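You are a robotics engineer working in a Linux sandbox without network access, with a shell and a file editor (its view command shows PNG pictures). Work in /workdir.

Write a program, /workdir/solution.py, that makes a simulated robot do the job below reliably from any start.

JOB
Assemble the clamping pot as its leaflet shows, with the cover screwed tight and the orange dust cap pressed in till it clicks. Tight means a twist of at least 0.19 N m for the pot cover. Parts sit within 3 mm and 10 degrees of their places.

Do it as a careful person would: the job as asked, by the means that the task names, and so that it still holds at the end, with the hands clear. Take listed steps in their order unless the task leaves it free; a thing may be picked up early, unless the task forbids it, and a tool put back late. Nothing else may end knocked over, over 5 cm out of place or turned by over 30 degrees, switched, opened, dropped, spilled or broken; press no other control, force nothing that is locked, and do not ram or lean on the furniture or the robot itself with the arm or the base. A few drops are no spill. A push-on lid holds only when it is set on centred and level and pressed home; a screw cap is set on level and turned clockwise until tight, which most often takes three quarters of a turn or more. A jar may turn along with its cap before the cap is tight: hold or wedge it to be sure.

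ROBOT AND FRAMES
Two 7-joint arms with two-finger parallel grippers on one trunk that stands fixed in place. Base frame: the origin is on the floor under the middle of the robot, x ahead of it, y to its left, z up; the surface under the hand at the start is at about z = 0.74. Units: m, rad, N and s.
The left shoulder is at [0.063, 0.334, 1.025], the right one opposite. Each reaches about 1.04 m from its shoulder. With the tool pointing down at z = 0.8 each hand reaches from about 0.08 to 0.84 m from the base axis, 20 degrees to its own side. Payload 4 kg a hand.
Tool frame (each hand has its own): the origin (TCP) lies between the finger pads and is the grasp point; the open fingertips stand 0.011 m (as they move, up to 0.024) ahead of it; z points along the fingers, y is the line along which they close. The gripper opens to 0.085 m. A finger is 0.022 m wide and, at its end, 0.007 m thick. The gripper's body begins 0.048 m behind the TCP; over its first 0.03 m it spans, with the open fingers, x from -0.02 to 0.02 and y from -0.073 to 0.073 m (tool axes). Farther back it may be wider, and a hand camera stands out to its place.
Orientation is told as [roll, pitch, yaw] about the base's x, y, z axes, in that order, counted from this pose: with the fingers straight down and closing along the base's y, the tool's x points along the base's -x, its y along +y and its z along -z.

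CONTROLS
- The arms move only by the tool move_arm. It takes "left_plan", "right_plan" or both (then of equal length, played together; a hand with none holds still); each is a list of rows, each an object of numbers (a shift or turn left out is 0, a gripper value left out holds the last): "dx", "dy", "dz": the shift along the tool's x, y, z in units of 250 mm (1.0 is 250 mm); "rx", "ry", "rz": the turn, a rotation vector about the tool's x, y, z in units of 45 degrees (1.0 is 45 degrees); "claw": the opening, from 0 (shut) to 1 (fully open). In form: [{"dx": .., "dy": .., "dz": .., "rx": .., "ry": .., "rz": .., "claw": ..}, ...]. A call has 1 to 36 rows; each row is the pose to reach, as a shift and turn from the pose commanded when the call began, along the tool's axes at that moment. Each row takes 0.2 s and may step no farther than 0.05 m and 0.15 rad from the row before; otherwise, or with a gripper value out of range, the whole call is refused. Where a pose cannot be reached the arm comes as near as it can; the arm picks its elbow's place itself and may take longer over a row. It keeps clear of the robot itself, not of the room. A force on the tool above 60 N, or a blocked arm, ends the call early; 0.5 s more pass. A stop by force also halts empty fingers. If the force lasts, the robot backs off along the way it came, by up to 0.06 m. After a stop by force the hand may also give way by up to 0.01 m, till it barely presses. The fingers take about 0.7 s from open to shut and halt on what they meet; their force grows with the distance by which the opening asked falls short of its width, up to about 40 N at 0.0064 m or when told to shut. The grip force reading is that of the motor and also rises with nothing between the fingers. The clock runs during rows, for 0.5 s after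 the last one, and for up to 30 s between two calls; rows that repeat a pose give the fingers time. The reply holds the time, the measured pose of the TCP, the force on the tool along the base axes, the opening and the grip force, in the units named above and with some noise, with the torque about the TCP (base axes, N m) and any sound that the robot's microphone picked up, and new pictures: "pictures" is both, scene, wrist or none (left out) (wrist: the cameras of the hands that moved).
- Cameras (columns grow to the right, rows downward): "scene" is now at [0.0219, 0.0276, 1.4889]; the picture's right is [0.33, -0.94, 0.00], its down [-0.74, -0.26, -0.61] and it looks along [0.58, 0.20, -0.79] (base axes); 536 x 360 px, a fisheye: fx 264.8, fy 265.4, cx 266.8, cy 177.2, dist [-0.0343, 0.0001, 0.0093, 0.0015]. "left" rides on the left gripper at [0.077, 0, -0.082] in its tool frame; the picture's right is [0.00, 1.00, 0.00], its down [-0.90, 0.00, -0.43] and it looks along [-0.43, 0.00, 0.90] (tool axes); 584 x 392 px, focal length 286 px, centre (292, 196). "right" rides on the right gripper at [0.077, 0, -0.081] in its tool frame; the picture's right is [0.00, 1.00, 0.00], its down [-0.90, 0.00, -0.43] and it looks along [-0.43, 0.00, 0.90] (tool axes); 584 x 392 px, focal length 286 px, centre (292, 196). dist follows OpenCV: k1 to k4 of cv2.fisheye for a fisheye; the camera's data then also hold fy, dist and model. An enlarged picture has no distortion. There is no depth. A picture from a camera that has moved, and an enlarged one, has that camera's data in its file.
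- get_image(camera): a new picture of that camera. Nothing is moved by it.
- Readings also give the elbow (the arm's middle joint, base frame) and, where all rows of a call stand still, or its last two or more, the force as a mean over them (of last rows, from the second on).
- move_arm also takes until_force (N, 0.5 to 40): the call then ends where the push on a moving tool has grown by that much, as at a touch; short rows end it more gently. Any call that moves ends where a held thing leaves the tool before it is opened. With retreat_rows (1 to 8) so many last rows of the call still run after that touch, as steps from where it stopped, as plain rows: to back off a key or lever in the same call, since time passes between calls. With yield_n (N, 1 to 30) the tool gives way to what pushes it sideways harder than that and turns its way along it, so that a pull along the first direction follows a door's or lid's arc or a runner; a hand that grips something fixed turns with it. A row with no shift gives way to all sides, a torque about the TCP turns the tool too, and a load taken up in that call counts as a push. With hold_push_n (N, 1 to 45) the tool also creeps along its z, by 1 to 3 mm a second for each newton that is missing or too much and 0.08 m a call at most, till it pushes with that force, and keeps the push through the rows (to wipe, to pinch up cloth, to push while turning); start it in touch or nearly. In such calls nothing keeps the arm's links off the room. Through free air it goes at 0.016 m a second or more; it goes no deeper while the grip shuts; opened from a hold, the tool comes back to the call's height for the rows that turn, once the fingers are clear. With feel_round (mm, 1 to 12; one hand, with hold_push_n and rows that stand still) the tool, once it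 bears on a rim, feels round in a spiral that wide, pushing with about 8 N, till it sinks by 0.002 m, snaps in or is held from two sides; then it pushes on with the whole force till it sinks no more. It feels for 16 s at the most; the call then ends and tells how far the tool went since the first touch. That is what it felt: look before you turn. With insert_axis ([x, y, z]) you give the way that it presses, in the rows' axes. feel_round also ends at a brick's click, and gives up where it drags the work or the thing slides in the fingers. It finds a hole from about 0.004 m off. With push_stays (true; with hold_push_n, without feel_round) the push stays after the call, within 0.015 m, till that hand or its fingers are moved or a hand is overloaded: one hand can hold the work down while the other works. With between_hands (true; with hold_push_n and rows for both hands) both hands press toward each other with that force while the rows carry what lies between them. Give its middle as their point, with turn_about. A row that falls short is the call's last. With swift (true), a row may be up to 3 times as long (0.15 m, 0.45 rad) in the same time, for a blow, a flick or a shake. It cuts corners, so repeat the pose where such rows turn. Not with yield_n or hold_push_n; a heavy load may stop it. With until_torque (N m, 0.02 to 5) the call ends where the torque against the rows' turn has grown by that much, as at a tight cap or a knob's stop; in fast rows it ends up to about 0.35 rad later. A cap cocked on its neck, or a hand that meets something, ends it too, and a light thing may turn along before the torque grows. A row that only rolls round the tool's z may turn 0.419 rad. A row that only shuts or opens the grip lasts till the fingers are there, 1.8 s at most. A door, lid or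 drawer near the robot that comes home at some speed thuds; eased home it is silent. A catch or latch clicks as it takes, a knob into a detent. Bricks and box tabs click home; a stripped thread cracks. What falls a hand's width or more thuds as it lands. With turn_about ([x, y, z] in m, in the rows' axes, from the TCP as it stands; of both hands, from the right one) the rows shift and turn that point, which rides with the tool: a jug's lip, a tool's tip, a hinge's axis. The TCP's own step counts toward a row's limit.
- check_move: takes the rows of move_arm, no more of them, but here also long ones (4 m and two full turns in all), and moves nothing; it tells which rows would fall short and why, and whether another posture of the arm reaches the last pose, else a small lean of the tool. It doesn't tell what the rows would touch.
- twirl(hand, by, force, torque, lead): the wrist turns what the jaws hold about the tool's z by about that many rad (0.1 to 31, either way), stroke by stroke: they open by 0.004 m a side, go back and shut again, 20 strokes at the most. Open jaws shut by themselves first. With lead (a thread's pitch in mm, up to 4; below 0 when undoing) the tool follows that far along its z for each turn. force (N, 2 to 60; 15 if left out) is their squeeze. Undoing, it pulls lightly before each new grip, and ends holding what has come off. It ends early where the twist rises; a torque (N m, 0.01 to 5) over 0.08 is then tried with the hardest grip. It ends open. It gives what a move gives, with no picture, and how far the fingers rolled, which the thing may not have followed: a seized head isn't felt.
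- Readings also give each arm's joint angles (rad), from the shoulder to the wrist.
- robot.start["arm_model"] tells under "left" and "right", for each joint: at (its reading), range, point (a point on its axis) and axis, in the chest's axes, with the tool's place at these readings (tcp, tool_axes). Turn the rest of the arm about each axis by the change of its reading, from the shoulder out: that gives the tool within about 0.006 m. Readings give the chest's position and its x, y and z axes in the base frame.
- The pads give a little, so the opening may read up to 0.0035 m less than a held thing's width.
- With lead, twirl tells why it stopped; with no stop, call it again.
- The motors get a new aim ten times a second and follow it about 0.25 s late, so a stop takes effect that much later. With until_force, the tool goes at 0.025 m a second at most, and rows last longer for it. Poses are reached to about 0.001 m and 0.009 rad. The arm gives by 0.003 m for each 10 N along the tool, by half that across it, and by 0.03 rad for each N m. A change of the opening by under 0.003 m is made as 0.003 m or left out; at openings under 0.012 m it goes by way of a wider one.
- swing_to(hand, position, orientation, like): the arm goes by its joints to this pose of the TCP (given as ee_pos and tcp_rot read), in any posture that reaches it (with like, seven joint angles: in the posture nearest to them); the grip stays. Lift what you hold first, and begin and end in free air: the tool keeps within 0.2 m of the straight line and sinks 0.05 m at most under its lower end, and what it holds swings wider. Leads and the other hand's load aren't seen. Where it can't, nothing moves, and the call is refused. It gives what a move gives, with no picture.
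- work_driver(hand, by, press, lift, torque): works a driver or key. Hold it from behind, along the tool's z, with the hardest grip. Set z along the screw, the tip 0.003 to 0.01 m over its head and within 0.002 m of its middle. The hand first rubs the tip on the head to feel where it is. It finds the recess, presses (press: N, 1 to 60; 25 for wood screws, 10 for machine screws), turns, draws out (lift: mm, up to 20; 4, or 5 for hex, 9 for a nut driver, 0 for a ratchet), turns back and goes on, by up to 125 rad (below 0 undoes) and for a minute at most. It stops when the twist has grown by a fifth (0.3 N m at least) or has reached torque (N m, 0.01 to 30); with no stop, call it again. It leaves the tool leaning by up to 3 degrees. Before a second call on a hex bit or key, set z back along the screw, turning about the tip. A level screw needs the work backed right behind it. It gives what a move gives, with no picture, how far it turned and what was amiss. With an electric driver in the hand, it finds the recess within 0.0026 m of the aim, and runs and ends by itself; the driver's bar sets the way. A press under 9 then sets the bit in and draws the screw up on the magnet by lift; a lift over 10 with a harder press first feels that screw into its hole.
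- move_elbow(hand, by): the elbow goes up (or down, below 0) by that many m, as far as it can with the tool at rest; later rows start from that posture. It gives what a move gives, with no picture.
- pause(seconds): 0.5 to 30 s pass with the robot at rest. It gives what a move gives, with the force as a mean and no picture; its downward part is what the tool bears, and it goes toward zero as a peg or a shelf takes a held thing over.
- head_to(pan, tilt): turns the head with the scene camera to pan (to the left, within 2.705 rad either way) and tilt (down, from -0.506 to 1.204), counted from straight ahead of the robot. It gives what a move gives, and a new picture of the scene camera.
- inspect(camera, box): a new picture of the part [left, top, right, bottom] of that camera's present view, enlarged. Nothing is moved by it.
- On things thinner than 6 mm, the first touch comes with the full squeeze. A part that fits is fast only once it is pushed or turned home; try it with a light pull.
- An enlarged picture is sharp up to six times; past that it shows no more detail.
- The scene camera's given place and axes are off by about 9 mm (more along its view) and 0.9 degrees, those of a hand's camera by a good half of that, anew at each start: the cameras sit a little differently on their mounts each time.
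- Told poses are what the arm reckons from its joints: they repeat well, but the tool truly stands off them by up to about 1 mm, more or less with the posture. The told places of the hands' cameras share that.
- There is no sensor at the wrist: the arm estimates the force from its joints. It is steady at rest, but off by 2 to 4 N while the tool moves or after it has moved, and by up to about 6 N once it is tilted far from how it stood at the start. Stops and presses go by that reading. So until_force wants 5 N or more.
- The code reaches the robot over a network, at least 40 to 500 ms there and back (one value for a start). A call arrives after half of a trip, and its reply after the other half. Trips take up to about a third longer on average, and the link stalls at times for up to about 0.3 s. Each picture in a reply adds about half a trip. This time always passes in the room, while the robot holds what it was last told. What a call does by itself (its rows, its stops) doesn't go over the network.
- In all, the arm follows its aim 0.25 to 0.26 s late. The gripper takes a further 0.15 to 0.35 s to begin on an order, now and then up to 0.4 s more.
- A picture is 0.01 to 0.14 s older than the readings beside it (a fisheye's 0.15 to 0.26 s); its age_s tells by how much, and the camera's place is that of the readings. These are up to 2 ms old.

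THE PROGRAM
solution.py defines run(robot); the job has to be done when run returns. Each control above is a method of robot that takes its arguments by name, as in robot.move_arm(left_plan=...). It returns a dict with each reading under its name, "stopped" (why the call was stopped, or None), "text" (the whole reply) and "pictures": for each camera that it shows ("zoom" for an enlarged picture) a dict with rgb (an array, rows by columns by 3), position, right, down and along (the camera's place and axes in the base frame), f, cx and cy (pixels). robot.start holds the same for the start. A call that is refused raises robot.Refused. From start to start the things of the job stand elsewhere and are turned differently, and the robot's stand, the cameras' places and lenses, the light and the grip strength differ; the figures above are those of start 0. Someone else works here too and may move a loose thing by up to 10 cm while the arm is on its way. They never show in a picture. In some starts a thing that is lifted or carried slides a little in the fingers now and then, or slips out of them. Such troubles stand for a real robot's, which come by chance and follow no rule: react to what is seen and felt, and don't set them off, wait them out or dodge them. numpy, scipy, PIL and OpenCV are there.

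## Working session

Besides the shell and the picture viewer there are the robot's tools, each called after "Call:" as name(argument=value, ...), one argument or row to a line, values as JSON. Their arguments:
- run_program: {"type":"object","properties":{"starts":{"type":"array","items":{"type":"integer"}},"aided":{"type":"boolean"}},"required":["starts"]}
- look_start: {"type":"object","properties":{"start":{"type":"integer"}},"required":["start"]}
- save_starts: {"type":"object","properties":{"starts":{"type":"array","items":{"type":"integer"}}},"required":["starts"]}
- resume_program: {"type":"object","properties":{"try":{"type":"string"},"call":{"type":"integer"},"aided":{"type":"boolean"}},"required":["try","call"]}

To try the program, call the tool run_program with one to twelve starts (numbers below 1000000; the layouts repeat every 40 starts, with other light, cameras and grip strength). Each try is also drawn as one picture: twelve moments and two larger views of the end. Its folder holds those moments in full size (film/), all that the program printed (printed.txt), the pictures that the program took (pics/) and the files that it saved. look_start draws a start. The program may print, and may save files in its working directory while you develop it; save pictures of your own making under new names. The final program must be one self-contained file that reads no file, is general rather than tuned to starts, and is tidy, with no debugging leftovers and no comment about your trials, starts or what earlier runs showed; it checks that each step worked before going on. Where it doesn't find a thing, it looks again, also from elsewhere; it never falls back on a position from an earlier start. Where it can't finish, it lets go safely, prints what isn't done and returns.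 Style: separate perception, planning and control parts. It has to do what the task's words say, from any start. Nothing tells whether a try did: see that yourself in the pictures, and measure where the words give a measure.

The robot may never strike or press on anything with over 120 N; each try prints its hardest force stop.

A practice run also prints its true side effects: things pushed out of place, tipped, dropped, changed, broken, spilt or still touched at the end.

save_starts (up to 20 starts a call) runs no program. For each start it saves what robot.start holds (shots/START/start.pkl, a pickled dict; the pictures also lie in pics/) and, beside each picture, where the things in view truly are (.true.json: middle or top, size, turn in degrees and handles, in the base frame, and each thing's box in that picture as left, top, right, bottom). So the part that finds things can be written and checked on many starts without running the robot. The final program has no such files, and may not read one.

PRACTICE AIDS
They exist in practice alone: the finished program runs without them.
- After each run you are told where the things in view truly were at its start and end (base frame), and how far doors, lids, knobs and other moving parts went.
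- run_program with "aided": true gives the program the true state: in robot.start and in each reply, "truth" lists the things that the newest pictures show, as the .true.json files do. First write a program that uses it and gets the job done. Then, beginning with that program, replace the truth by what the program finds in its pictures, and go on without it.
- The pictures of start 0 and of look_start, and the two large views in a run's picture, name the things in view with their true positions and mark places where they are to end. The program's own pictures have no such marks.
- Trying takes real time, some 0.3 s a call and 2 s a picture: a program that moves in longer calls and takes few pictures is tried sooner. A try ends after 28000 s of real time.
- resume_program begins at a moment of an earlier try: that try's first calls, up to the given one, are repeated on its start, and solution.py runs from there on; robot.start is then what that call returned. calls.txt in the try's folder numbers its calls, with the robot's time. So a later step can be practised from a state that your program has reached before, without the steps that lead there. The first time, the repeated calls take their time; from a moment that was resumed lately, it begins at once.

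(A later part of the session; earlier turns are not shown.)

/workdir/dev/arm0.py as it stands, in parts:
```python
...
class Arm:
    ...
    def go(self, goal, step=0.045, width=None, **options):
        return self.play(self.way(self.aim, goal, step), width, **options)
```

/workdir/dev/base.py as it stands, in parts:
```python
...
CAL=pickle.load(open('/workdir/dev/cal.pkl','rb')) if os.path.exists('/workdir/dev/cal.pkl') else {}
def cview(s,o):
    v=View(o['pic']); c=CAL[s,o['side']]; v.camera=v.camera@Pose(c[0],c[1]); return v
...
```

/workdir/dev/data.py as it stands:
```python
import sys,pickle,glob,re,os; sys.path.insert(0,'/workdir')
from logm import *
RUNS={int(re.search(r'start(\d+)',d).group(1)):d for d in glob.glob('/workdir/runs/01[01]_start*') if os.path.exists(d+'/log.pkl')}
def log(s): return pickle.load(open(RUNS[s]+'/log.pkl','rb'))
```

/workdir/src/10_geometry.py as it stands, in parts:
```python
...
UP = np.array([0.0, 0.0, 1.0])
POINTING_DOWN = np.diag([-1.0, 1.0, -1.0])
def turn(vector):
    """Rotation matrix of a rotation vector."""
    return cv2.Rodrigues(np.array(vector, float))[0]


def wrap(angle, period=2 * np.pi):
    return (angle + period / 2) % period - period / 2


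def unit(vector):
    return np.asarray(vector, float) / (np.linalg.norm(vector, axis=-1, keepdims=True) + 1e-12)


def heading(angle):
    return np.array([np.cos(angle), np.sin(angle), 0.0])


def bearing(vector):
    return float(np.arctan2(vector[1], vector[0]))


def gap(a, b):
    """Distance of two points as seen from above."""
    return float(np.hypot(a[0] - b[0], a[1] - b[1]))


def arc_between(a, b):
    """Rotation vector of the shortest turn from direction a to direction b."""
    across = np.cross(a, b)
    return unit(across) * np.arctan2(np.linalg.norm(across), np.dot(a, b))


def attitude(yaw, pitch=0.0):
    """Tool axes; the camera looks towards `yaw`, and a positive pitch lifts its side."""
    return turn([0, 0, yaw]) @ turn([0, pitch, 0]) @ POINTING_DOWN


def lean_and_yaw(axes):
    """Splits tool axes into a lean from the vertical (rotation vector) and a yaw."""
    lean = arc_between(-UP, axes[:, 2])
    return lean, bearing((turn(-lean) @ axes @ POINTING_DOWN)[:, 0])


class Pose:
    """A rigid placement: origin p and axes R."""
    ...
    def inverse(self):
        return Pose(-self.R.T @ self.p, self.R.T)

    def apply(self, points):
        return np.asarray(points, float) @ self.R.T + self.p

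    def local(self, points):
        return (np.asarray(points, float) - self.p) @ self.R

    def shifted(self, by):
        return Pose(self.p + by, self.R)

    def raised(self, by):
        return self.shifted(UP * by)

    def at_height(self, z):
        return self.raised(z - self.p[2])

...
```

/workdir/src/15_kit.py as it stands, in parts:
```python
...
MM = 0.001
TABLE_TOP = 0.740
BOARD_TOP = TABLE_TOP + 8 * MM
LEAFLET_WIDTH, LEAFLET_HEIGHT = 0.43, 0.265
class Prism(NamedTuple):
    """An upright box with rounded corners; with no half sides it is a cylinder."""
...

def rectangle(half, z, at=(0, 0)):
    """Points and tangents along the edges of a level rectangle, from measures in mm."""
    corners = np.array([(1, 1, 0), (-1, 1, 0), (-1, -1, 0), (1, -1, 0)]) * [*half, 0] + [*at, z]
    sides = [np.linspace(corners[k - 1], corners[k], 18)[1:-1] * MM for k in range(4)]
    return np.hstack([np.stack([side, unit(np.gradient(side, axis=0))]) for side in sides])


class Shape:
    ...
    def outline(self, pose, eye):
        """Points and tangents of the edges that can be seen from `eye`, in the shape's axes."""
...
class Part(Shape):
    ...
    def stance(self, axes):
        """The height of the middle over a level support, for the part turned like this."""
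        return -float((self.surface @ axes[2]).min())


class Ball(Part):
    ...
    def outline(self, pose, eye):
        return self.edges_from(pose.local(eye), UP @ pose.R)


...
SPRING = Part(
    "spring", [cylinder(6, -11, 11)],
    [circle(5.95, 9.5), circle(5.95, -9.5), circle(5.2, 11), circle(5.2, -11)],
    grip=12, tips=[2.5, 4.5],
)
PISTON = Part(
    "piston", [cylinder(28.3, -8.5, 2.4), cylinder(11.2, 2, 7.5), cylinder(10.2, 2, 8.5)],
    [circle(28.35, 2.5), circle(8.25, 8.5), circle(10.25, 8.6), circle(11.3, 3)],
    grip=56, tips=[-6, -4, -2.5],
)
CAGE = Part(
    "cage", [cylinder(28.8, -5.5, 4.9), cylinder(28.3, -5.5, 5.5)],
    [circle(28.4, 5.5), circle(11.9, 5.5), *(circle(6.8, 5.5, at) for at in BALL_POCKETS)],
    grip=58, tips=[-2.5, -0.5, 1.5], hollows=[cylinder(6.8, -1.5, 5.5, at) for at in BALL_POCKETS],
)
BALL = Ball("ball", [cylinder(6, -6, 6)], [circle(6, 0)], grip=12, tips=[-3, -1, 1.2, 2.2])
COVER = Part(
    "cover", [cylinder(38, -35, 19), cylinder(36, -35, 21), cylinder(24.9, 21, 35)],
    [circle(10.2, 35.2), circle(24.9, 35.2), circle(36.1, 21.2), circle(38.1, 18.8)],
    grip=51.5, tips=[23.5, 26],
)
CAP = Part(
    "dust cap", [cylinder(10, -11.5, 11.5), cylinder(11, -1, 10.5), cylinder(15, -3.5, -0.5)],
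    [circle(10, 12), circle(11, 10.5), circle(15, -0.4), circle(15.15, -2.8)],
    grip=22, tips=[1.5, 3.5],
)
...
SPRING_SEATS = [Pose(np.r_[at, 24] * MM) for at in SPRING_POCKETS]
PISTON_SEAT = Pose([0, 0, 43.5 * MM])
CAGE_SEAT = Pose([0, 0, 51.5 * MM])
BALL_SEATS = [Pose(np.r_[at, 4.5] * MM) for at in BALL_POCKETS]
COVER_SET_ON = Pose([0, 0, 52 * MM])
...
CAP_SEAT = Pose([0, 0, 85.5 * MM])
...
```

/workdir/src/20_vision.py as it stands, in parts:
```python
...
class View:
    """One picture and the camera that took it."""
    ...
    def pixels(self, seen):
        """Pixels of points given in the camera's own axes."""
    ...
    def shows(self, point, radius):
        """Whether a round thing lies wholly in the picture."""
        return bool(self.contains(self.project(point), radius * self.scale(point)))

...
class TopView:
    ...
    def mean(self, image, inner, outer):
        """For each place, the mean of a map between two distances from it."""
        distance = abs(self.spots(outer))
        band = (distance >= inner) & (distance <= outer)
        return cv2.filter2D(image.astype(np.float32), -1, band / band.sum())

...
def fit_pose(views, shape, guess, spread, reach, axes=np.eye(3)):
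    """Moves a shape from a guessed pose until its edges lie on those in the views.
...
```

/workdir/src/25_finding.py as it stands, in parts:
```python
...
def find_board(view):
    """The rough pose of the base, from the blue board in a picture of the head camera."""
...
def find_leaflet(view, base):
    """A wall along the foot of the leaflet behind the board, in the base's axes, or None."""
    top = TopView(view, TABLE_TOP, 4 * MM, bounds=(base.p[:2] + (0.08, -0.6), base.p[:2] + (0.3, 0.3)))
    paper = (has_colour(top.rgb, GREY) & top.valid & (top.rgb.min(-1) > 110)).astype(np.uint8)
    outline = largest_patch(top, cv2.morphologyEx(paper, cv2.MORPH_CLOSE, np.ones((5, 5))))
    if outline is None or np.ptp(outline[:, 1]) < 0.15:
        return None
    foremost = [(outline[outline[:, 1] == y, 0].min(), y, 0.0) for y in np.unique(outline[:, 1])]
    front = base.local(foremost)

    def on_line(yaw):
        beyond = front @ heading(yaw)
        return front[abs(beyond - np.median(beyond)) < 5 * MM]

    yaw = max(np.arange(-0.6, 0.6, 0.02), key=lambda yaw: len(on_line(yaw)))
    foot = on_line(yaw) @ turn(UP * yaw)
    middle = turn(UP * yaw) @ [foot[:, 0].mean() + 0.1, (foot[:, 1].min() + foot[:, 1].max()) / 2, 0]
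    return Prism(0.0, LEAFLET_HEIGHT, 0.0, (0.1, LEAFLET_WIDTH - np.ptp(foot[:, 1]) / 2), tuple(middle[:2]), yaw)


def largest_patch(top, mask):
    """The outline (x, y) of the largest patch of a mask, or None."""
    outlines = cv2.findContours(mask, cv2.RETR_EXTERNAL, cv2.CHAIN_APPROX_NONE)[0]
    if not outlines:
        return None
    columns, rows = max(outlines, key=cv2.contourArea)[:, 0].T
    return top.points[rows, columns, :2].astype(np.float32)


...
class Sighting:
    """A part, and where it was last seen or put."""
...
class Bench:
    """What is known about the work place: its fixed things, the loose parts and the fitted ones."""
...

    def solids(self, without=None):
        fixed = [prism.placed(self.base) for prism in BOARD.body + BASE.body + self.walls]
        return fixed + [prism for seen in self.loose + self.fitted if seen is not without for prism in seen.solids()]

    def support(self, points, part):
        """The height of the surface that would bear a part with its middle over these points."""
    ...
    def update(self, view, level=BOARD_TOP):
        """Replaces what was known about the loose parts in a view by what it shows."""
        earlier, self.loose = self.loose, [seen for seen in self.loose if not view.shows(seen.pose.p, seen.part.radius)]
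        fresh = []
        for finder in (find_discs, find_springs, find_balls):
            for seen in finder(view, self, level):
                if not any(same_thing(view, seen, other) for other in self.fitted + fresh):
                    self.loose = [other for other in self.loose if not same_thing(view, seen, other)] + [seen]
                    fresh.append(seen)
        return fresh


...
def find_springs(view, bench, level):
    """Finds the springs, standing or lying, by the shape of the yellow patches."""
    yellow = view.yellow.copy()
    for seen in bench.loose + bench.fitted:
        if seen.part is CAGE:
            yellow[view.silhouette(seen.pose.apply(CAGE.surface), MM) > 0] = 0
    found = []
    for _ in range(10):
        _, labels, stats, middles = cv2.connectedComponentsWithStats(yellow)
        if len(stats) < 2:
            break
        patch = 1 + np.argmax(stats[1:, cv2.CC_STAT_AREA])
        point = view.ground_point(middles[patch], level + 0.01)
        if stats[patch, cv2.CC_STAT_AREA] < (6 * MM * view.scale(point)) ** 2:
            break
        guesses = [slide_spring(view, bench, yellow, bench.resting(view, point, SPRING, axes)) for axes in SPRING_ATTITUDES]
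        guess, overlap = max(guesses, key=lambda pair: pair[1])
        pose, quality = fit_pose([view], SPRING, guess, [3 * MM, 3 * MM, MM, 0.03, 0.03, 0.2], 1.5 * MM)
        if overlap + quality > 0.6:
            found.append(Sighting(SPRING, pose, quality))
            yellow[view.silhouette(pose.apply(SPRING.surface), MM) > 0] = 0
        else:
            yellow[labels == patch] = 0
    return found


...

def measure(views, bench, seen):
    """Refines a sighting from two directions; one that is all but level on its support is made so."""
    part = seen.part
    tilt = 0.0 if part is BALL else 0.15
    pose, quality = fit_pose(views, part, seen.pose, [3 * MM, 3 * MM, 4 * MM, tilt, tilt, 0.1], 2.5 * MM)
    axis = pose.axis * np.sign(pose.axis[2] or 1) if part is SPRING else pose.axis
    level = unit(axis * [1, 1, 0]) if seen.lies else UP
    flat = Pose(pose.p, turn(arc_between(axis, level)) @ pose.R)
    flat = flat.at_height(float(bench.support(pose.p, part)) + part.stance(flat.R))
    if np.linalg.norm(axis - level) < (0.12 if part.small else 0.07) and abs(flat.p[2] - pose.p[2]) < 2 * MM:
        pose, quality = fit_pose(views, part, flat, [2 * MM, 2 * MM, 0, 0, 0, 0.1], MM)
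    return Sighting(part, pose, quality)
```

View /workdir/v/a.png

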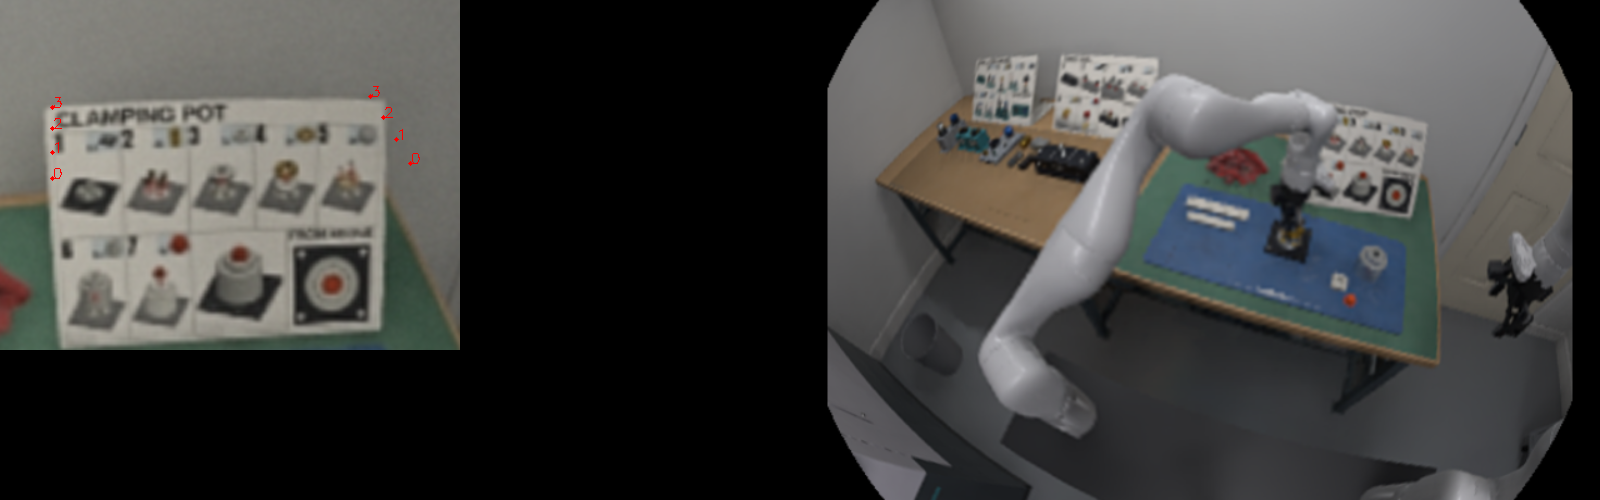

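```bash
cd /workdir; python - <<'E'
s=open('/workdir/src/25_finding.py').read()
a=s.index('    middle = turn(UP * yaw) @ [foot'); b=s.index('def largest_patch')
s=s[:a]+'''    half = 0.05, LEAFLET_WIDTH - np.ptp(foot[:, 1]) / 2
    middle = np.array([foot[:, 0].mean() + half[0], foot[:, 1].min() + np.ptp(foot[:, 1]) / 2, 0])
    return [
        Prism(0.0, LEAFLET_HEIGHT * (k + 1) / 5, 0.0, half, (turn(UP * yaw) @ (middle + [0.024 * k, 0, 0]))[:2], yaw)
        for k in range(5)
    ]


'''+s[b:]
s=s.replace('''"""A wall along the foot of the leaflet behind the board, in the base's axes, or None."""''','''"""Steps that cover the leaflet, which leans back behind the board, in the base's axes."""''')
s=s.replace('''    if outline is None or np.ptp(outline[:, 1]) < 0.15:
        return None''','''    if outline is None or np.ptp(outline[:, 1]) < 0.15:
        return []''')
s=s.replace('''    yellow = view.yellow.copy()
''','''    _, labels = cv2.connectedComponents(view.yellow)
    cut_off = np.r_[labels[0], labels[-1], labels[:, 0], labels[:, -1]]
    yellow = view.yellow & ~np.isin(labels, cut_off)
''')
s=s.replace('''        earlier, self.loose = self.loose, [seen for seen in self.loose if not view.shows(seen.pose.p, seen.part.radius)]
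''','''        self.loose = [seen for seen in self.loose if not view.shows(seen.pose.p, seen.part.radius + 0.012)]
''')
a=s.index('def measure(')
s=s[:a]+'''def measure(from_above, close_up, bench, seen):
    """Refines a sighting from two directions. A part that is all but level on its support is made so."""
    part, views = seen.part, [from_above, close_up]
    tilt = 0.0 if part is BALL else 0.15
    pose, _ = fit_pose(views, part, seen.pose, [3 * MM, 3 * MM, 4 * MM, tilt, tilt, 0.1], 2.5 * MM)
    axis = -pose.axis if pose.axis[2] < 0 else pose.axis
    level = unit(axis * [1, 1, 0]) if seen.lies else UP
    flat = Pose(pose.p, turn(arc_between(axis, level)) @ pose.R)
    flat = flat.at_height(float(bench.support(pose.p, part)) + part.stance(flat.R))
    if np.linalg.norm(axis - level) < (0.12 if part.small else 0.07) and abs(flat.p[2] - pose.p[2]) < 3 * MM:
        pose, _ = fit_pose(views, part, flat, [2 * MM, 2 * MM, 0, 0, 0, 0.1], MM)
    near, quality = fit_pose([close_up], part, pose, [MM, MM, 0, 0, 0, 0], MM)
    return Sighting(part, Pose((pose.p + near.p) / 2, pose.R), quality)


def measure_in_hand(view, part, tool, held):
    """Where a part sits in the fingers, given where it was gripped; also returns the fit's quality."""
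    still = [MM, 0.3 * MM, 0.1 * MM, 0, 0, 0]
    pose, quality = fit_pose([view], part, tool @ held, still, 1.5 * MM, tool.R)
    if quality < 0.75 or np.linalg.norm(tool.local(pose.p) - held.p) > 1.2 * MM:
        slid = [2.5 * MM, 0.3 * MM, 4 * MM, 0, 0.0 if part is BALL else 0.15, 0]
        for x, z in [(0, 0), (0, 4), (3, 0), (-3, 0), (0, 8), (6, 0), (-6, 0)]:
            guess = tool @ held.shifted([x * MM, 0, z * MM])
            other, better = fit_pose([view], part, guess, slid, 3 * MM, tool.R)
            if better > quality + 0.1:
                pose, quality = other, better
    return tool.inverse() @ pose, quality
'''
open('/workdir/src/25_finding.py','w').write(s)
E
cat > src/30_planning.py <<'E'
# ======================================================================================
# Planning: reach, clearance, grips and ways
# ======================================================================================

UPPER_ARM, FOREARM, WRIST_TO_TCP = 0.4208, 0.3143, 0.3095
FULL_OPENING = 0.085
FINGER_HALF_WIDTH = 11 * MM


class Reach:
    """What one arm can do with its elbow up."""

    def __init__(self, shoulder):
        self.shoulder = shoulder

    def azimuth(self, point):
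        return bearing(point - self.shoulder)

    def posture(self, tool):
        """Distance from shoulder to wrist, and the three wrist angles, for a pose of the tool."""
        span = tool.p - WRIST_TO_TCP * tool.axis - self.shoulder
        stretch = float(np.linalg.norm(span))
        droop = np.arccos(np.clip((stretch**2 + FOREARM**2 - UPPER_ARM**2) / (2 * stretch * FOREARM), -1, 1))
        slope = np.arcsin(span[2] / stretch) - droop
        forearm = np.cos(slope) * heading(bearing(span)) + np.sin(slope) * UP
        hinge, level = unit(cross(forearm, tool.axis)), heading(bearing(span) + np.pi / 2)
        swivel = np.arctan2(cross(level, hinge) @ forearm, level @ hinge)
        roll = np.arctan2(cross(hinge, tool.R[:, 1]) @ tool.axis, -tool.R[:, 1] @ hinge)
        return stretch, swivel, np.arccos(np.clip(forearm @ tool.axis, -1, 1)), roll

    def strain(self, tool, headroom=0.07):
        """How awkward it is to hold a pose and to rise from it; infinite where that can't be done."""
        _, swivel, bend, roll = self.posture(tool)
        wrist = tool.p - WRIST_TO_TCP * tool.axis - self.shoulder
        stretch = np.linalg.norm(wrist + UP * headroom)
        if not (0.36 < np.hypot(*wrist[:2]) and stretch < 0.722 and 0.35 < bend < 1.85 and abs(roll) < 2.55):
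            return np.inf
        return 20 * max(stretch - 0.68, 0) + 0.12 * roll**2 + 0.3 * swivel**2 + (np.inf if abs(swivel) > 1.9 else 0)


def tip_ahead(width):
    """How far the fingertips stand ahead of the TCP at an opening."""
    return np.sqrt(0.05715**2 - (width / 2 - 0.0055) ** 2) - 0.0326


# Cross sections of a finger (mm): distance from its tip, thickness, half width.
FINGER = [(0, 7.2, 11), (2.5, 7.4, 11), (5, 7.8, 11), (7.5, 10.5, 11), (10, 13.5, 11), (14, 15.5, 11),
          (20, 16.5, 11), (28, 18, 12), (38, 22, 13), (48, 32, 14), (58, 34, 20)]
# Cross sections of the body, the wrist and the camera (mm, tool axes): half sides, z and middle.
HAND_BODY = [((20, 73), -48, (0, 0)), ((40, 73), -78, (0, 0)), ((42, 48), -120, (0, 0)), ((47, 47), -170, (0, 0)),
             ((50, 50), -230, (0, 0)), ((65, 65), -310, (0, 0)), ((22, 28), -74, (80, 0)), ((26, 28), -112, (86, 0))]


@cache
def hand_points(opening, grip):
    """Points on the hand, in the tool's axes, as it closes from `opening` to `grip`."""
    sections = [rectangle(half, z, at, 7)[0] for half, z, at in HAND_BODY]
    for back, thickness, half_width in FINGER:
        for side in (-1, 1):
            at = 0, side * (opening / MM + thickness) / 2
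            sections.append(rectangle((half_width, thickness / 2), tip_ahead(grip) / MM - back, at, 4)[0])
    return np.vstack(sections)


def clearance(solids, tools, points, enough):
    """For each pose of the tool, the room (up to `enough`) round points that ride with it.

    All that lies under a solid counts as solid, so a pose with room can be reached from straight
    above. Room above a solid counts double, as heights are known best and felt for.
    """
    world = np.array([tool.apply(points) for tool in tools])
    room = np.minimum(2 * (world[..., 2].min(1) - TABLE_TOP), enough)
    lowest, middle = world[..., 2].min(0), world.mean((0, 1))
    spread = np.linalg.norm((world - middle)[..., :2], axis=-1).max(0)
    for solid in solids:
        near = world[:, (lowest < solid.high + enough) & (spread + enough > solid.aside(middle))]
        if near.size:
            aside, above = solid.aside(near), 2 * (near[..., 2] - solid.high)
            apart = np.hypot(np.maximum(aside, 0), np.maximum(above, 0)) + np.minimum(np.maximum(aside, above), 0)
            room = np.minimum(room, apart.min(1))
    return room


class Grip(NamedTuple):
    """A way to hold a part: the poses of the tool that give it, and what speaks against it."""

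    cost: float
    opening: float
    tools: list


class Move(NamedTuple):
    """One arm takes a part at `pick` and lets it go at `goal`, with the tool at `place`."""

    merit: float
    arm: "Arm"
    seen: Sighting
    opening: float
    pick: Pose
    place: Pose
    goal: Pose
    final: bool = False


YAWS = np.arange(36) * np.pi / 18
LEAST_ROOM = 0.7 * MM
STEEP_PITCH = np.radians(60)


def openings(part):
    """Openings before a grip, with their costs."""
    margins = [(0, 10), (1.0, 6), (2.0, 4)] if part.small else [(0, 15), (1.2, 8)]
    return [(cost, part.grip + margin * MM) for cost, margin in margins]


def grips_from_above(seen):
    """Grips across a part whose axis points more or less up, cheapest first."""
    part, pose = seen.part, seen.pose
    upright = Pose(pose.p, turn(arc_between(UP, pose.axis * np.sign(pose.axis[2]))))
    choices = product(openings(part), enumerate(part.tips), (0, 0.15, -0.15, 0.3, -0.3, 0.45, -0.45),
                      (0, 3, -3, 6, -6) if part.small else (0,))
    priced = [(cost + 1.2 * rank + 5 * abs(pitch) + 0.2 * abs(aside), opening, tips, pitch, aside)
              for (cost, opening), (rank, tips), pitch, aside in choices]
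    for cost, opening, tips, pitch, aside in sorted(priced):
        back = Pose([aside * MM, 0, -tip_ahead(part.grip)])
        yield Grip(cost, opening, [upright @ Pose(UP * tips, attitude(yaw, pitch)) @ back for yaw in YAWS])


def grips_of_lying(seen):
    """Grips straight down on a lying spring, cheapest first."""
    yaws = bearing(seen.pose.axis) + np.array([0, np.pi])
    choices = product(openings(SPRING), (-3, -1), (0, 0.2, -0.2, 0.4, -0.4), (0, 5, -5, 10, -10))
    priced = [(cost + 0.6 * (tips + 3) + 5 * abs(pitch) + 0.15 * abs(aside), opening, tips, pitch, aside)
              for (cost, opening), tips, pitch, aside in choices]
    for cost, opening, tips, pitch, aside in sorted(priced):
        back = Pose([aside * MM, 0, -tip_ahead(SPRING.grip)])
        yield Grip(cost, opening, [Pose(seen.pose.p + UP * tips * MM, attitude(yaw, pitch)) @ back for yaw in yaws])


def grips_to_raise(seen):
    """Slanting grips on one end of a lying spring, from which the hand can stand it on the other."""
    corner = Pose([FINGER_HALF_WIDTH, 0, -tip_ahead(SPRING.grip)])
    yaws = bearing(seen.pose.axis) + np.array([0, np.pi])
    tools = [Pose(seen.pose.p - 5 * MM * heading(yaw) - 4.3 * MM * UP, attitude(yaw, STEEP_PITCH)) for yaw in yaws]
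    yield Grip(0.0, SPRING.grip + 10 * MM, [tool @ corner for tool in tools])


def goal_poses(seen, pick, target):
    """The poses that a part gripped at `pick` may take at a target, turned about the vertical."""
    axis = seen.pose.axis
    if seen.part is SPRING and axis @ pick.axis > 0:
        axis = -axis
    axes = turn(arc_between(axis, target.axis)) @ seen.pose.R
    if target.tilt > np.pi / 4:
        flat = turn(UP * (bearing(target.axis) - bearing(seen.pose.axis))) @ seen.pose.R
        return [Pose(target.p, turn(UP * yaw) @ flat) for yaw in (0, np.pi)]
    if seen.part is CAGE:
        return [Pose(target.p, turn(UP * yaw) @ target.R) for yaw in YAWS[::12]]
    return [Pose(target.p, turn(UP * yaw) @ axes) for yaw in YAWS]


def plan_transfer(bench, arms, seen, target, grips):
    """The best move that takes a part to a target with one of these grips, or None."""
    solids, part, best = bench.solids(without=seen), seen.part, None

    def rate(arm, tools, points, enough, effort):
        merits = np.array([-arm.reach.strain(tool) - effort(tool) for tool in tools])
        able = np.flatnonzero(np.isfinite(merits))
        if len(able):
            room = clearance(solids, [tools[k] for k in able], points, enough)
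            merits[able] += np.where(room < LEAST_ROOM, -np.inf, (room - enough) / MM)
        return merits

    arms = [arm for arm in arms if max(gap(arm.reach.shoulder, p) for p in (seen.pose.p, target.p)) < 0.88]
    for grip in grips(seen):
        if best and best.merit > -grip.cost - 1.0:
            break
        points = hand_points(grip.opening, part.grip)
        for arm in arms:
            picks = rate(arm, grip.tools, points, 4 * MM, lambda tool: 0.25 * angle_between(arm.aim.R, tool.R))
            for k in np.argsort(-picks)[: 8 if part is CAGE else 1]:
                if not np.isfinite(picks[k]):
                    break
                pick = grip.tools[k]
                goals, hold = goal_poses(seen, pick, target), seen.pose.inverse() @ pick
                parting = hand_points(parting_width(part), part.grip)
                places = rate(arm, [goal @ hold for goal in goals], parting, 3 * MM,
                              lambda tool: 0.1 * angle_between(pick.R, tool.R))
                merit, goal = picks[k] + places.max() - grip.cost, goals[places.argmax()]
                if np.isfinite(merit) and (best is None or merit > best.merit):
                    best = Move(merit, arm, seen, grip.opening, pick, goal @ hold, goal)
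    return best


def parting_width(part):
    """How far the fingers open to let a part go."""
    return part.grip + (6 if part.small else 10) * MM


def free_spots(bench, arms, seen):
    """Places on the board with room round them and in reach of both arms, best first."""
    x, y = np.meshgrid(np.arange(-0.15, 0.1, 0.02), np.arange(-0.28, 0.29, 0.02))
    spots = bench.base.apply(np.stack([x.ravel(), y.ravel(), 0 * x.ravel()], axis=1))
    slab, *solids = bench.solids(without=seen)
    room = np.min([-slab.aside(spots) + 0.01] + [solid.aside(spots) for solid in solids], axis=0) - seen.part.radius
    far = np.max([np.linalg.norm((spots - arm.reach.shoulder)[:, :2], axis=1) for arm in arms], axis=0)
    merits = np.minimum(room, 0.05) - 0.4 * np.maximum(far - 0.67, 0) - 0.02 * np.linalg.norm(spots - seen.pose.p, axis=1)
    chosen = []
    for k in np.argsort(-merits):
        if len(chosen) < 6 and room[k] > 0.012 and all(gap(spots[k], spot) > 0.05 for spot in chosen):
            chosen.append(spots[k])
    return chosen


def plan_set_aside(bench, arms, seen, grips, seat=None):
    """A move that stands a part on a free spot, from which one more can take it to a given seat."""
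    for spot in free_spots(bench, arms, seen):
        move = plan_transfer(bench, arms, seen, Pose(spot + UP * seen.part.half_height), grips)
        if move and (seat is None or plan_onward(bench, arms, seen, move.goal, seat)):
            return move
    return None


def plan_onward(bench, arms, seen, pose, seat):
    """The move to the seat that would follow once a part stands at `pose`."""
    there = Sighting(seen.part, pose)
    return plan_transfer(bench.with_moved(seen, there), arms, there, seat, grips_from_above)


def plan_raising(bench, arms, seen, seat):
    """A move that stands a lying spring up, or first lays it where there is room for that."""
    if abs(seen.pose.p[2] - SPRING.radius - BOARD_TOP) < 2 * MM and seen.pose.tilt > 1.5:
        move = plan_set_aside(bench, arms, seen, grips_to_raise, seat)
        if move and move.merit > -6:
            return move
    for spot in free_spots(bench, arms, seen):
        options = []
        for yaw in YAWS[:18:2]:
            there = Sighting(SPRING, Pose(spot + UP * SPRING.radius, turn(np.pi / 2 * heading(yaw))))
            raising = plan_set_aside(bench.with_moved(seen, there), arms, there, grips_to_raise)
            if raising and raising.merit > -5:
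                options.append((raising.merit, there.pose))
        for _, pose in sorted(options, key=lambda option: -option[0]):
            move = plan_transfer(bench, arms, seen, pose, grips_of_lying)
            if move:
                return move
    return None


def plan_next_move(bench, arms, seen, seat):
    """The next move on a part's way to its seat; that may be to clear another part off it."""
    others = sorted((other for other in bench.loose if other is not seen), key=lambda other: gap(other.pose.p, seen.pose.p))
    riders = [other for other in others if not seen.part.small and gap(other.pose.p, seen.pose.p) < seen.part.radius]
    if not riders:
        if seen.lies:
            move = plan_raising(bench, arms, seen, seat)
        else:
            move = plan_transfer(bench, arms, seen, seat, grips_from_above)
            if move is None or move.merit < -5:
                relay = plan_set_aside(bench, arms, seen, grips_from_above, seat)
                if relay and (move is None or relay.merit > move.merit + 2):
                    return relay
            move = move and move._replace(final=True)
        if move:
            return move
    for other in riders or others:
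        if gap(other.pose.p, seen.pose.p) < other.part.radius + seen.part.radius + 0.025:
            move = plan_raising(bench, arms, other, None) if other.lies else plan_set_aside(bench, arms, other, grips_from_above)
            if move:
                return move
    return None


def tool_for(goal, tool, held, part):
    """The pose of the tool nearest in attitude to `tool` that brings a held part to its goal."""
    axes = turn(arc_between(tool.R @ held.axis, goal.axis)) @ tool.R
    if part is CAGE:
        axes = turn(UP * wrap(goal.yaw - bearing(axes @ held.R[:, 0]), 2 * np.pi / 3)) @ axes
    return Pose(goal.p - axes @ held.p, axes)


def plan_view(arm, solids, point, distance, yaw, slant, pitch):
    """A pose of the tool from which its camera sees a point, `slant` short of the tool's axis, or None.

    The tool leans outward where the point is far, and keeps farther off where things are in the way.
    """
    points = hand_points(FULL_OPENING, FULL_OPENING)
    for farther, lean in product((0, 0.03, 0.06), np.arange(0, 0.75, 0.06)):
        axes = turn(-lean * heading(arm.reach.azimuth(point) + np.pi / 2)) @ attitude(yaw, pitch)
        sight = axes @ [-np.sin(slant), 0, np.cos(slant)]
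        tool = Pose(point - (distance + farther) * sight - axes @ arm.mount.p, axes)
        if np.isfinite(arm.reach.strain(tool, 0.02)) and clearance(solids, [tool], points, 0.02)[0] > 0.015:
            return tool
    return None


def raised_clear(solids, tool, points, room, least):
    """The pose straight above `tool`, by `least` or more, at which the points have this much room."""
    above = [tool.raised(rise) for rise in np.arange(least, 0.15, 2 * MM)]
    clear = clearance(solids, above, points, room) >= room
    return above[np.argmax(clear)] if clear.any() else above[0]


def between(reach, start, goal, step):
    """Poses from start to goal at most `step` apart, turning the way round that the wrist allows."""
    (lean_from, yaw_from), (lean_to, yaw_to) = lean_and_yaw(start.R), lean_and_yaw(goal.R)

    def line(spin):
        swing = abs(spin) + np.linalg.norm(lean_to - lean_from)
        count = int(np.ceil(max(np.linalg.norm(goal.p - start.p) / step, swing / 0.14, 1)))
        return [
            Pose(start.p + k * (goal.p - start.p), turn(lean_from + k * (lean_to - lean_from)) @ attitude(yaw_from + k * spin))
            for k in np.arange(1, count + 1) / count
        ]

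    spin = wrap(yaw_to - yaw_from)
    roll = np.unwrap([reach.posture(pose)[3] for pose in [start] + line(spin)])[-1]
    return line(spin + wrap(roll) - roll)


def plan_route(reach, solids, start, goal, points, floor):
    """Corners of a low way up, across and down, on which the points keep clear and above `floor`."""
    options = []
    lowest = max(start.p[2], goal.p[2])
    for detour, z in product((0, 0.08, 0.16), np.arange(lowest, max(lowest, 1.0) + MM, 0.012)):
        corners = [start.at_height(z), goal.at_height(z)]
        if detour:
            corners[1:1] = [corner.shifted([-detour, 0, 0]) for corner in corners]
        way = corners[:1] + [pose for a, b in zip(corners, corners[1:]) for pose in between(reach, a, b, 0.01)]
        room = clearance(solids, way, points, 0.02).min()
        if min(pose.apply(points)[:, 2].min() for pose in way) < floor:
            room -= 0.02
        options.append((room, corners))
        if room >= 0.02:
            break
    return max(options, key=lambda option: option[0])[1] + [goal]
E
cat > src/40_control.py <<'E'
# ======================================================================================
# Control: one arm with its gripper and camera
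# ======================================================================================


class Setback(Exception):
    """A step went wrong in a way that allows another try."""


class Unfinished(Exception):
    """The job can't be brought to its end."""


class Arm:
    """Moves an arm in the bench's coordinates, which differ from its own by a small offset."""

    def __init__(self, robot, side):
        self.robot, self.side, self.reading = robot, side, robot.start
        self.sign = 1.0 if side == "left" else -1.0
        self.offset, self.skew = np.zeros(3), Pose()
        self.aim, self.parked = self.pose, False
        chest = Pose(robot.start["chest position"], np.transpose(robot.start["chest axes"]))
        self.reach = Reach(chest.apply(robot.start["arm_model"][side]["point"][1]))
        self.lens = View(robot.start["pictures"][side])
        self.mount = self.pose.inverse() @ self.lens.camera
        rest = self.reach.shoulder + [0.27, 0.23 * self.sign, 0.0]
        self.rest = Pose(rest, attitude(self.reach.azimuth(rest) + np.pi))

    def read(self, name):
        return self.reading[f"{self.side}_{name}"]

    @property
    def pose(self):
        axes = Rotation.from_euler("xyz", self.read("tcp_rot")).as_matrix() @ POINTING_DOWN
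        return Pose(self.read("ee_pos") - self.offset, axes)

    @property
    def width(self):
        return self.read("width")

    def call(self, control, **arguments):
        """Runs one of the robot's controls and keeps its readings."""
        try:
            self.reading, self.parked = getattr(self.robot, control)(**arguments), False
        except self.robot.Refused as refusal:
            raise Setback(f"{control} was refused: {refusal}") from refusal
        return self.reading["stopped"]

    def play(self, poses, width=None, **options):
        """Takes the tool through poses, one a row. Returns why it was stopped, or None."""
        while poses:
            rows = []
            for pose in poses[:36]:
                step = self.aim.inverse() @ pose
                spin = Rotation.from_matrix(step.R).as_rotvec()
                if np.linalg.norm(spin) > 2.9:
                    break
                row = dict(zip(("dx", "dy", "dz", "rx", "ry", "rz"), np.r_[step.p / 0.25, spin / (np.pi / 4)].tolist()))
                rows.append(row if width is None else {**row, "claw": float(min(width / FULL_OPENING, 1.0))})
            stopped = self.call("move_arm", **{f"{self.side}_plan": rows}, **options)
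            self.aim, poses = poses[len(rows) - 1], poses[len(rows) :]
            if stopped:
                self.aim = self.pose
                if "left the tool" in stopped:
                    raise Setback("the part slipped out of the fingers")
                return stopped
            if np.linalg.norm(self.aim.p - self.pose.p) > 0.012 or angle_between(self.aim.R, self.pose.R) > 0.06:
                self.aim = self.pose
                raise Setback(f"the {self.side} arm fell short")
        return None

    def follow(self, corners, width=None, step=0.04):
        """Goes through free air from corner to corner and comes to rest at the last."""
        poses, here = [], self.aim
        for corner in corners:
            upright = gap(here.p, corner.p) < MM
            poses += between(self.reach, here, corner, step / 2 if upright else step) + [corner]
            here = corner
        stopped = self.play(poses + [here] * 2, width)
        if stopped:
            raise Setback(f"the {self.side} arm was {stopped}")
        self.aim = self.pose

    def home_in(self, goal):
        """Makes up for what is left between the tool and a goal close by."""
        for _ in range(3):
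            error = self.pose.inverse() @ goal
            if np.linalg.norm(error.apply([0, 0, 0.03]) - [0, 0, 0.03]) < 0.3 * MM and angle_between(error.R, np.eye(3)) < 0.01:
                break
            self.follow([goal], step=0.01)

    def feel_down(self, z, step, force):
        """Lowers the tool to a height, or until it bears on something. Returns whether it does."""
        line = self.aim
        for _ in range(4):
            before = self.aim.p[2]
            if not self.play(between(self.reach, self.aim, line.at_height(z), step), until_force=force):
                return False
            self.aim = line.at_height(self.pose.p[2])
            if before - self.aim.p[2] < 0.4 * MM:
                break
        return True

    def set_fingers(self, width):
        self.play([self.aim] * 3, width)

    def rise(self, by, step=0.01):
        self.follow([self.aim.raised(by)], step=2 * step)

    def park(self):
        """Brings the empty hand to rest beside the robot, with the arm in its plain posture."""
        joints = [-self.sign * self.reach.azimuth(self.rest.p), 0.0, 0.0, 2.0, 0.0, 1.1, 0.0]
        orientation = Rotation.from_matrix(self.rest.R @ POINTING_DOWN).as_euler("xyz")
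        position = self.rest.p + self.offset
        self.call("swing_to", hand=self.side, position=position.tolist(), orientation=orientation.tolist(), like=joints)
        self.aim, self.parked = self.pose, True

    def look(self, point, field):
        """An enlarged picture that spans `field` across at a point."""
        seen = (self.pose @ self.mount @ self.skew).local(point)
        half = np.clip(field / 2 * self.lens.focal[0] / seen[2], self.lens.size[0] / 12, self.lens.size[0] / 2)
        half = half * self.lens.size / self.lens.size[0]
        middle = np.clip(self.lens.pixels(seen), half, self.lens.size - half)
        box = np.r_[middle - half, middle + half].astype(int).tolist()
        view = View(self.robot.inspect(camera=self.side, box=box)["pictures"]["zoom"])
        view.camera = (view.camera @ self.skew).shifted(-self.offset)
        return view
E
python - <<'E'
s=open('/workdir/src/10_geometry.py').read()
s=s.replace('''def arc_between(a, b):
    """Rotation vector of the shortest turn from direction a to direction b."""
    across = np.cross(a, b)
    return unit(across) * np.arctan2(np.linalg.norm(across), np.dot(a, b))
''','''def cross(a, b):
    return np.array([a[1] * b[2] - a[2] * b[1], a[2] * b[0] - a[0] * b[2], a[0] * b[1] - a[1] * b[0]])


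def arc_between(a, b):
    """Rotation vector of the shortest turn from direction a to direction b."""
    across = cross(a, b)
    return unit(across) * np.arctan2(np.linalg.norm(across), np.dot(a, b))


def angle_between(axes, other):
    """Angle of the turn from one set of axes to another."""
    return float(np.arccos(min(1.0, max(-1.0, (np.sum(axes * other) - 1) / 2))))
''')
open('/workdir/src/10_geometry.py','w').write(s)
s=open('/workdir/src/15_kit.py').read()
s=s.replace("def rectangle(half, z, at=(0, 0)):","def rectangle(half, z, at=(0, 0), per_side=16):")
s=s.replace("np.linspace(corners[k - 1], corners[k], 18)[1:-1] * MM","np.linspace(corners[k - 1], corners[k], per_side, endpoint=False) * MM")
open('/workdir/src/15_kit.py','w').write(s)
s=open('/workdir/src/25_finding.py').read()
s=s.replace('''    def solids(self, without=None):
''','''    def with_moved(self, seen, there):
        """The bench as it would be with one loose part elsewhere."""
        bench = Bench(self.base, self.walls)
        bench.loose, bench.fitted = [other for other in self.loose if other is not seen] + [there], self.fitted
        return bench

    def solids(self, without=None):
''')
open('/workdir/src/25_finding.py','w').write(s)
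E
cat > dev/imports.py <<'E'
from functools import cache, cached_property
from itertools import product
from typing import NamedTuple

import cv2
import numpy as np
from scipy.spatial.transform import Rotation
E
cat > dev/t_plan.py <<'E'
import sys; sys.path.insert(0,'/workdir/dev')
from base import *
import time,json
N={'die spring':SPRING,'pot piston':PISTON,'ball cage':CAGE,'steel ball':BALL,'pot cover':COVER,'dust cap':CAP}
class R: pass
for s in map(int,sys.argv[1:]):
    r=R(); r.start=pickle.load(open(f'/workdir/shots/{s}/start.pkl','rb')); arms=[Arm(r,'left'),Arm(r,'right')]
    for a in arms: a.aim=a.rest
    L=log(s); B=np.array([t['centre'] for t in L[0][1]['truth'] if t['name']=='clamping pot base'][0]); B[2]=.748
    sv=View(L[0][1]['pic']); bench=Bench(Pose(B),find_leaflet(sv,find_board(sv)))
    for k,(t,o) in enumerate(L):
        if t.startswith('top') and (s,o['side']) in CAL:
            v=cview(s,o); b2=Bench(bench.base,[]); f=[f for f in b2.update(v) if f.part is N[o['target']['name']] and gap(f.pose.p,o['target']['centre'])<.008]
            if f: bench.loose.append(measure(v,cview(s,L[k+1][1]),b2,f[0]))
    out=[]; t0=time.time()
    for part,seats in((SPRING,SPRING_SEATS),(PISTON,[PISTON_SEAT]),(CAGE,[CAGE_SEAT]),(BALL,[CAGE_SEAT@x.raised(.005) for x in BALL_SEATS]),(COVER,[COVER_SET_ON]),(CAP,[CAP_SEAT])):
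        for seat in seats:
            c=[x for x in bench.loose if x.part is part]
            if not c: continue
            seen=c[0]
            for k in range(5):
                t1=time.time(); m=plan_next_move(bench,arms,seen,bench.base@seat)
                if m is None: out.append(f'{part.name} NONE {np.round(seen.pose.p-B,3)}'); bench.loose.remove(seen); break
                out.append(f'{m.seen.part.name[:3]}{"" if m.final else "~"}:{m.arm.side[0]}{m.merit:.1f}/{m.pick.tilt:.1f},{m.place.tilt:.1f}'+(f'[{time.time()-t1:.0f}s]' if time.time()-t1>2 else ''))
                bench.loose.remove(m.seen); new=Sighting(m.seen.part,m.goal); (bench.fitted if m.final else bench.loose).append(new); m.arm.aim=m.place
                if m.final: break
                if m.seen is seen: seen=new
    print(s,B[:2],' '.join(out),'%.0fs'%(time.time()-t0))
E
python dev/t_plan.py 1 2 3 4 6 7 8 12 13 14 15 17 18
```

```text
1 [ 0.65 -0.18] spr:r-4.1/0.4,0.5 spr:l-2.2/0.3,0.3 spr:r-3.3/0.3,0.3 spr:r-2.7/0.3,0.3 pis:r-4.8/0.3,0.3 cag:r-0.3/0.0,0.0 bal:r-2.3/0.0,0.0 bal:r-1.0/0.0,0.0 bal:r-2.1/0.2,0.2 cov:r-0.1/0.0,0.0 dus:r-1.3/0.2,0.0 2s
2 [ 0.65 -0.18] spr:r-1.0/0.0,0.0 spr:l-2.5/0.3,0.3 spr:r-0.6/0.0,0.0 spr:r-2.2/0.2,0.2 pis:r-0.4/0.0,0.0 cag:l-3.5/0.2,0.3 bal:r-1.6/0.0,0.0 bal:l-3.8/0.3,0.3 bal~:l-2.7/0.0,0.0[2s] bal:r-1.0/0.0,0.0 cov:r-0.5/0.0,0.0 dus:r-1.3/0.0,0.0 3s
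3 [ 0.6  -0.13] spr:l-2.6/0.1,0.2 spr:l-1.5/0.0,0.0 spr:r-0.3/0.0,0.0 spr:r-0.7/0.0,0.0 pis:r-0.4/0.0,0.0 cag:l-1.4/0.1,0.2 bal:r-2.8/0.2,0.2 bal:r-1.0/0.0,0.0 bal:r-1.8/0.0,0.0 cov:r-0.0/0.0,0.0 dus:r-1.2/0.0,0.0 1s
4 [ 0.55 -0.03] spr:r-0.7/0.0,0.0 spr:l-0.2/0.0,0.0 spr:l-0.4/0.0,0.0 spr:l-0.3/0.0,0.0 pis:l-0.0/0.0,0.0 cag:l-0.4/0.2,0.0 bal:l-1.1/0.0,0.0 bal:r-1.0/0.0,0.0 bal:l-1.1/0.0,0.0 cov:l-0.0/0.0,0.0 dus:r-1.2/0.0,0.0 0s
6 [0.65 0.02] spr:l-0.6/0.0,0.0 spr:l-1.2/0.0,0.0 spr:l-0.4/0.0,0.0 spr:l-0.8/0.0,0.0 pis:l-0.2/0.0,0.0 cag:l-0.8/0.2,0.0 bal:l-2.8/0.2,0.2 bal:l-1.1/0.0,0.0 bal:l-1.3/0.0,0.0 cov:l-0.5/0.1,0.0 dus:r-2.2/0.0,0.0 0s
7 [ 0.7  -0.18] spr:r-4.9/0.4,0.5 spr:l-3.4/0.3,0.3 spr:r-1.4/0.1,0.2 spr:r-0.5/0.0,0.0 pis:r-0.3/0.0,0.0 bal~:r-5.0/0.0,0.0 cag:r-0.1/0.0,0.0 bal:r-2.1/0.0,0.0 bal:l-9.7/0.5,0.5[4s] bal:r-1.1/0.0,0.0 cov:r-1.3/0.2,0.2 dus:r-1.5/0.0,0.0 6s
8 [ 0.6  -0.08] spr:l-0.8/0.0,0.0 spr:l-0.3/0.0,0.0 spr:l-0.8/0.0,0.0 spr:r-0.4/0.0,0.0 pis:l-0.6/0.0,0.0 cag:l-2.4/0.1,0.3 bal:l-2.8/0.0,0.0 bal:l-1.3/0.0,0.0 bal:r-1.3/0.0,0.0 cov:r-0.0/0.0,0.0 dus:r-1.2/0.0,0.0 0s
12 [0.55 0.02] spr:l-0.4/0.0,0.0 spr:l-0.2/0.0,0.0 spr:l-0.4/0.0,0.0 spr:l-0.3/0.0,0.0 pis:l-0.1/0.0,0.0 cag:l-0.2/0.0,0.0 bal:l-1.1/0.0,0.0 bal:l-1.0/0.0,0.0 cov:r-0.2/0.0,0.0 dus:r-1.2/0.0,0.0 0s
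13 [ 0.6  -0.03] spr:l-0.3/0.0,0.0 spr:l-0.8/0.0,0.0 spr:l-0.4/0.0,0.0 spring NONE [ 0.137  0.084 -0.002] pis:l-0.2/0.1,0.0 cag:l-0.1/0.0,0.0 bal:l-1.3/0.0,0.0 bal:l-1.0/0.0,0.0 bal:l-1.0/0.0,0.0 cov:r-0.2/0.0,0.0 dus:r-1.2/0.0,0.0 1s
14 [ 0.6  -0.03] spr:l-0.6/0.0,0.0 spr:l-0.3/0.0,0.0 spr:l-0.4/0.0,0.0 spr:l-0.4/0.0,0.0 pis:l-0.0/0.0,0.0 cag:l-0.1/0.0,0.0 bal:l-1.6/0.0,0.0 bal:l-1.0/0.0,0.0 bal:l-1.0/0.0,0.0 cov:l-0.1/0.0,0.0 dus:r-1.5/0.2,0.0 0s
15 [ 0.55 -0.03] spr:l-0.3/0.0,0.0 spring NONE [ 0.131  0.153 -0.002] spr:r-0.3/0.0,0.0 spr:l-0.2/0.0,0.0 pis:l-0.1/0.0,0.0 cag:l-0.1/0.0,0.0 bal:r-1.1/0.0,0.0 bal:l-1.1/0.0,0.0 bal:l-1.1/0.0,0.0 cov:r-0.0/0.0,0.0 dus:r-1.2/0.0,0.0 1s
17 [ 0.55 -0.03] spring NONE [-0.047  0.362 -0.002] spr:l-1.9/0.1,0.0 spr:r-0.3/0.0,0.0 spr:l-0.1/0.0,0.0 pis:r-0.0/0.0,0.0 cag:r-0.1/0.0,0.0 bal:l-1.6/0.0,0.0 bal:l-1.1/0.0,0.0 bal:l-1.1/0.0,0.0 cov:l-0.0/0.0,0.0 dus:r-1.2/0.0,0.0 1s
18 [ 0.55 -0.03] spr:l-0.3/0.0,0.0 spring NONE [ 0.136  0.168 -0.002] spr:l-1.3/0.1,0.2 spr:l-0.3/0.0,0.0 pis:l-0.0/0.0,0.0 cag:l-0.1/0.0,0.0 bal:l-1.1/0.0,0.0 bal:l-1.8/0.0,0.0 bal:l-1.5/0.0,0.0 cov:r-0.2/0.0,0.0 dus:l-1.2/0.0,0.0 1s
```

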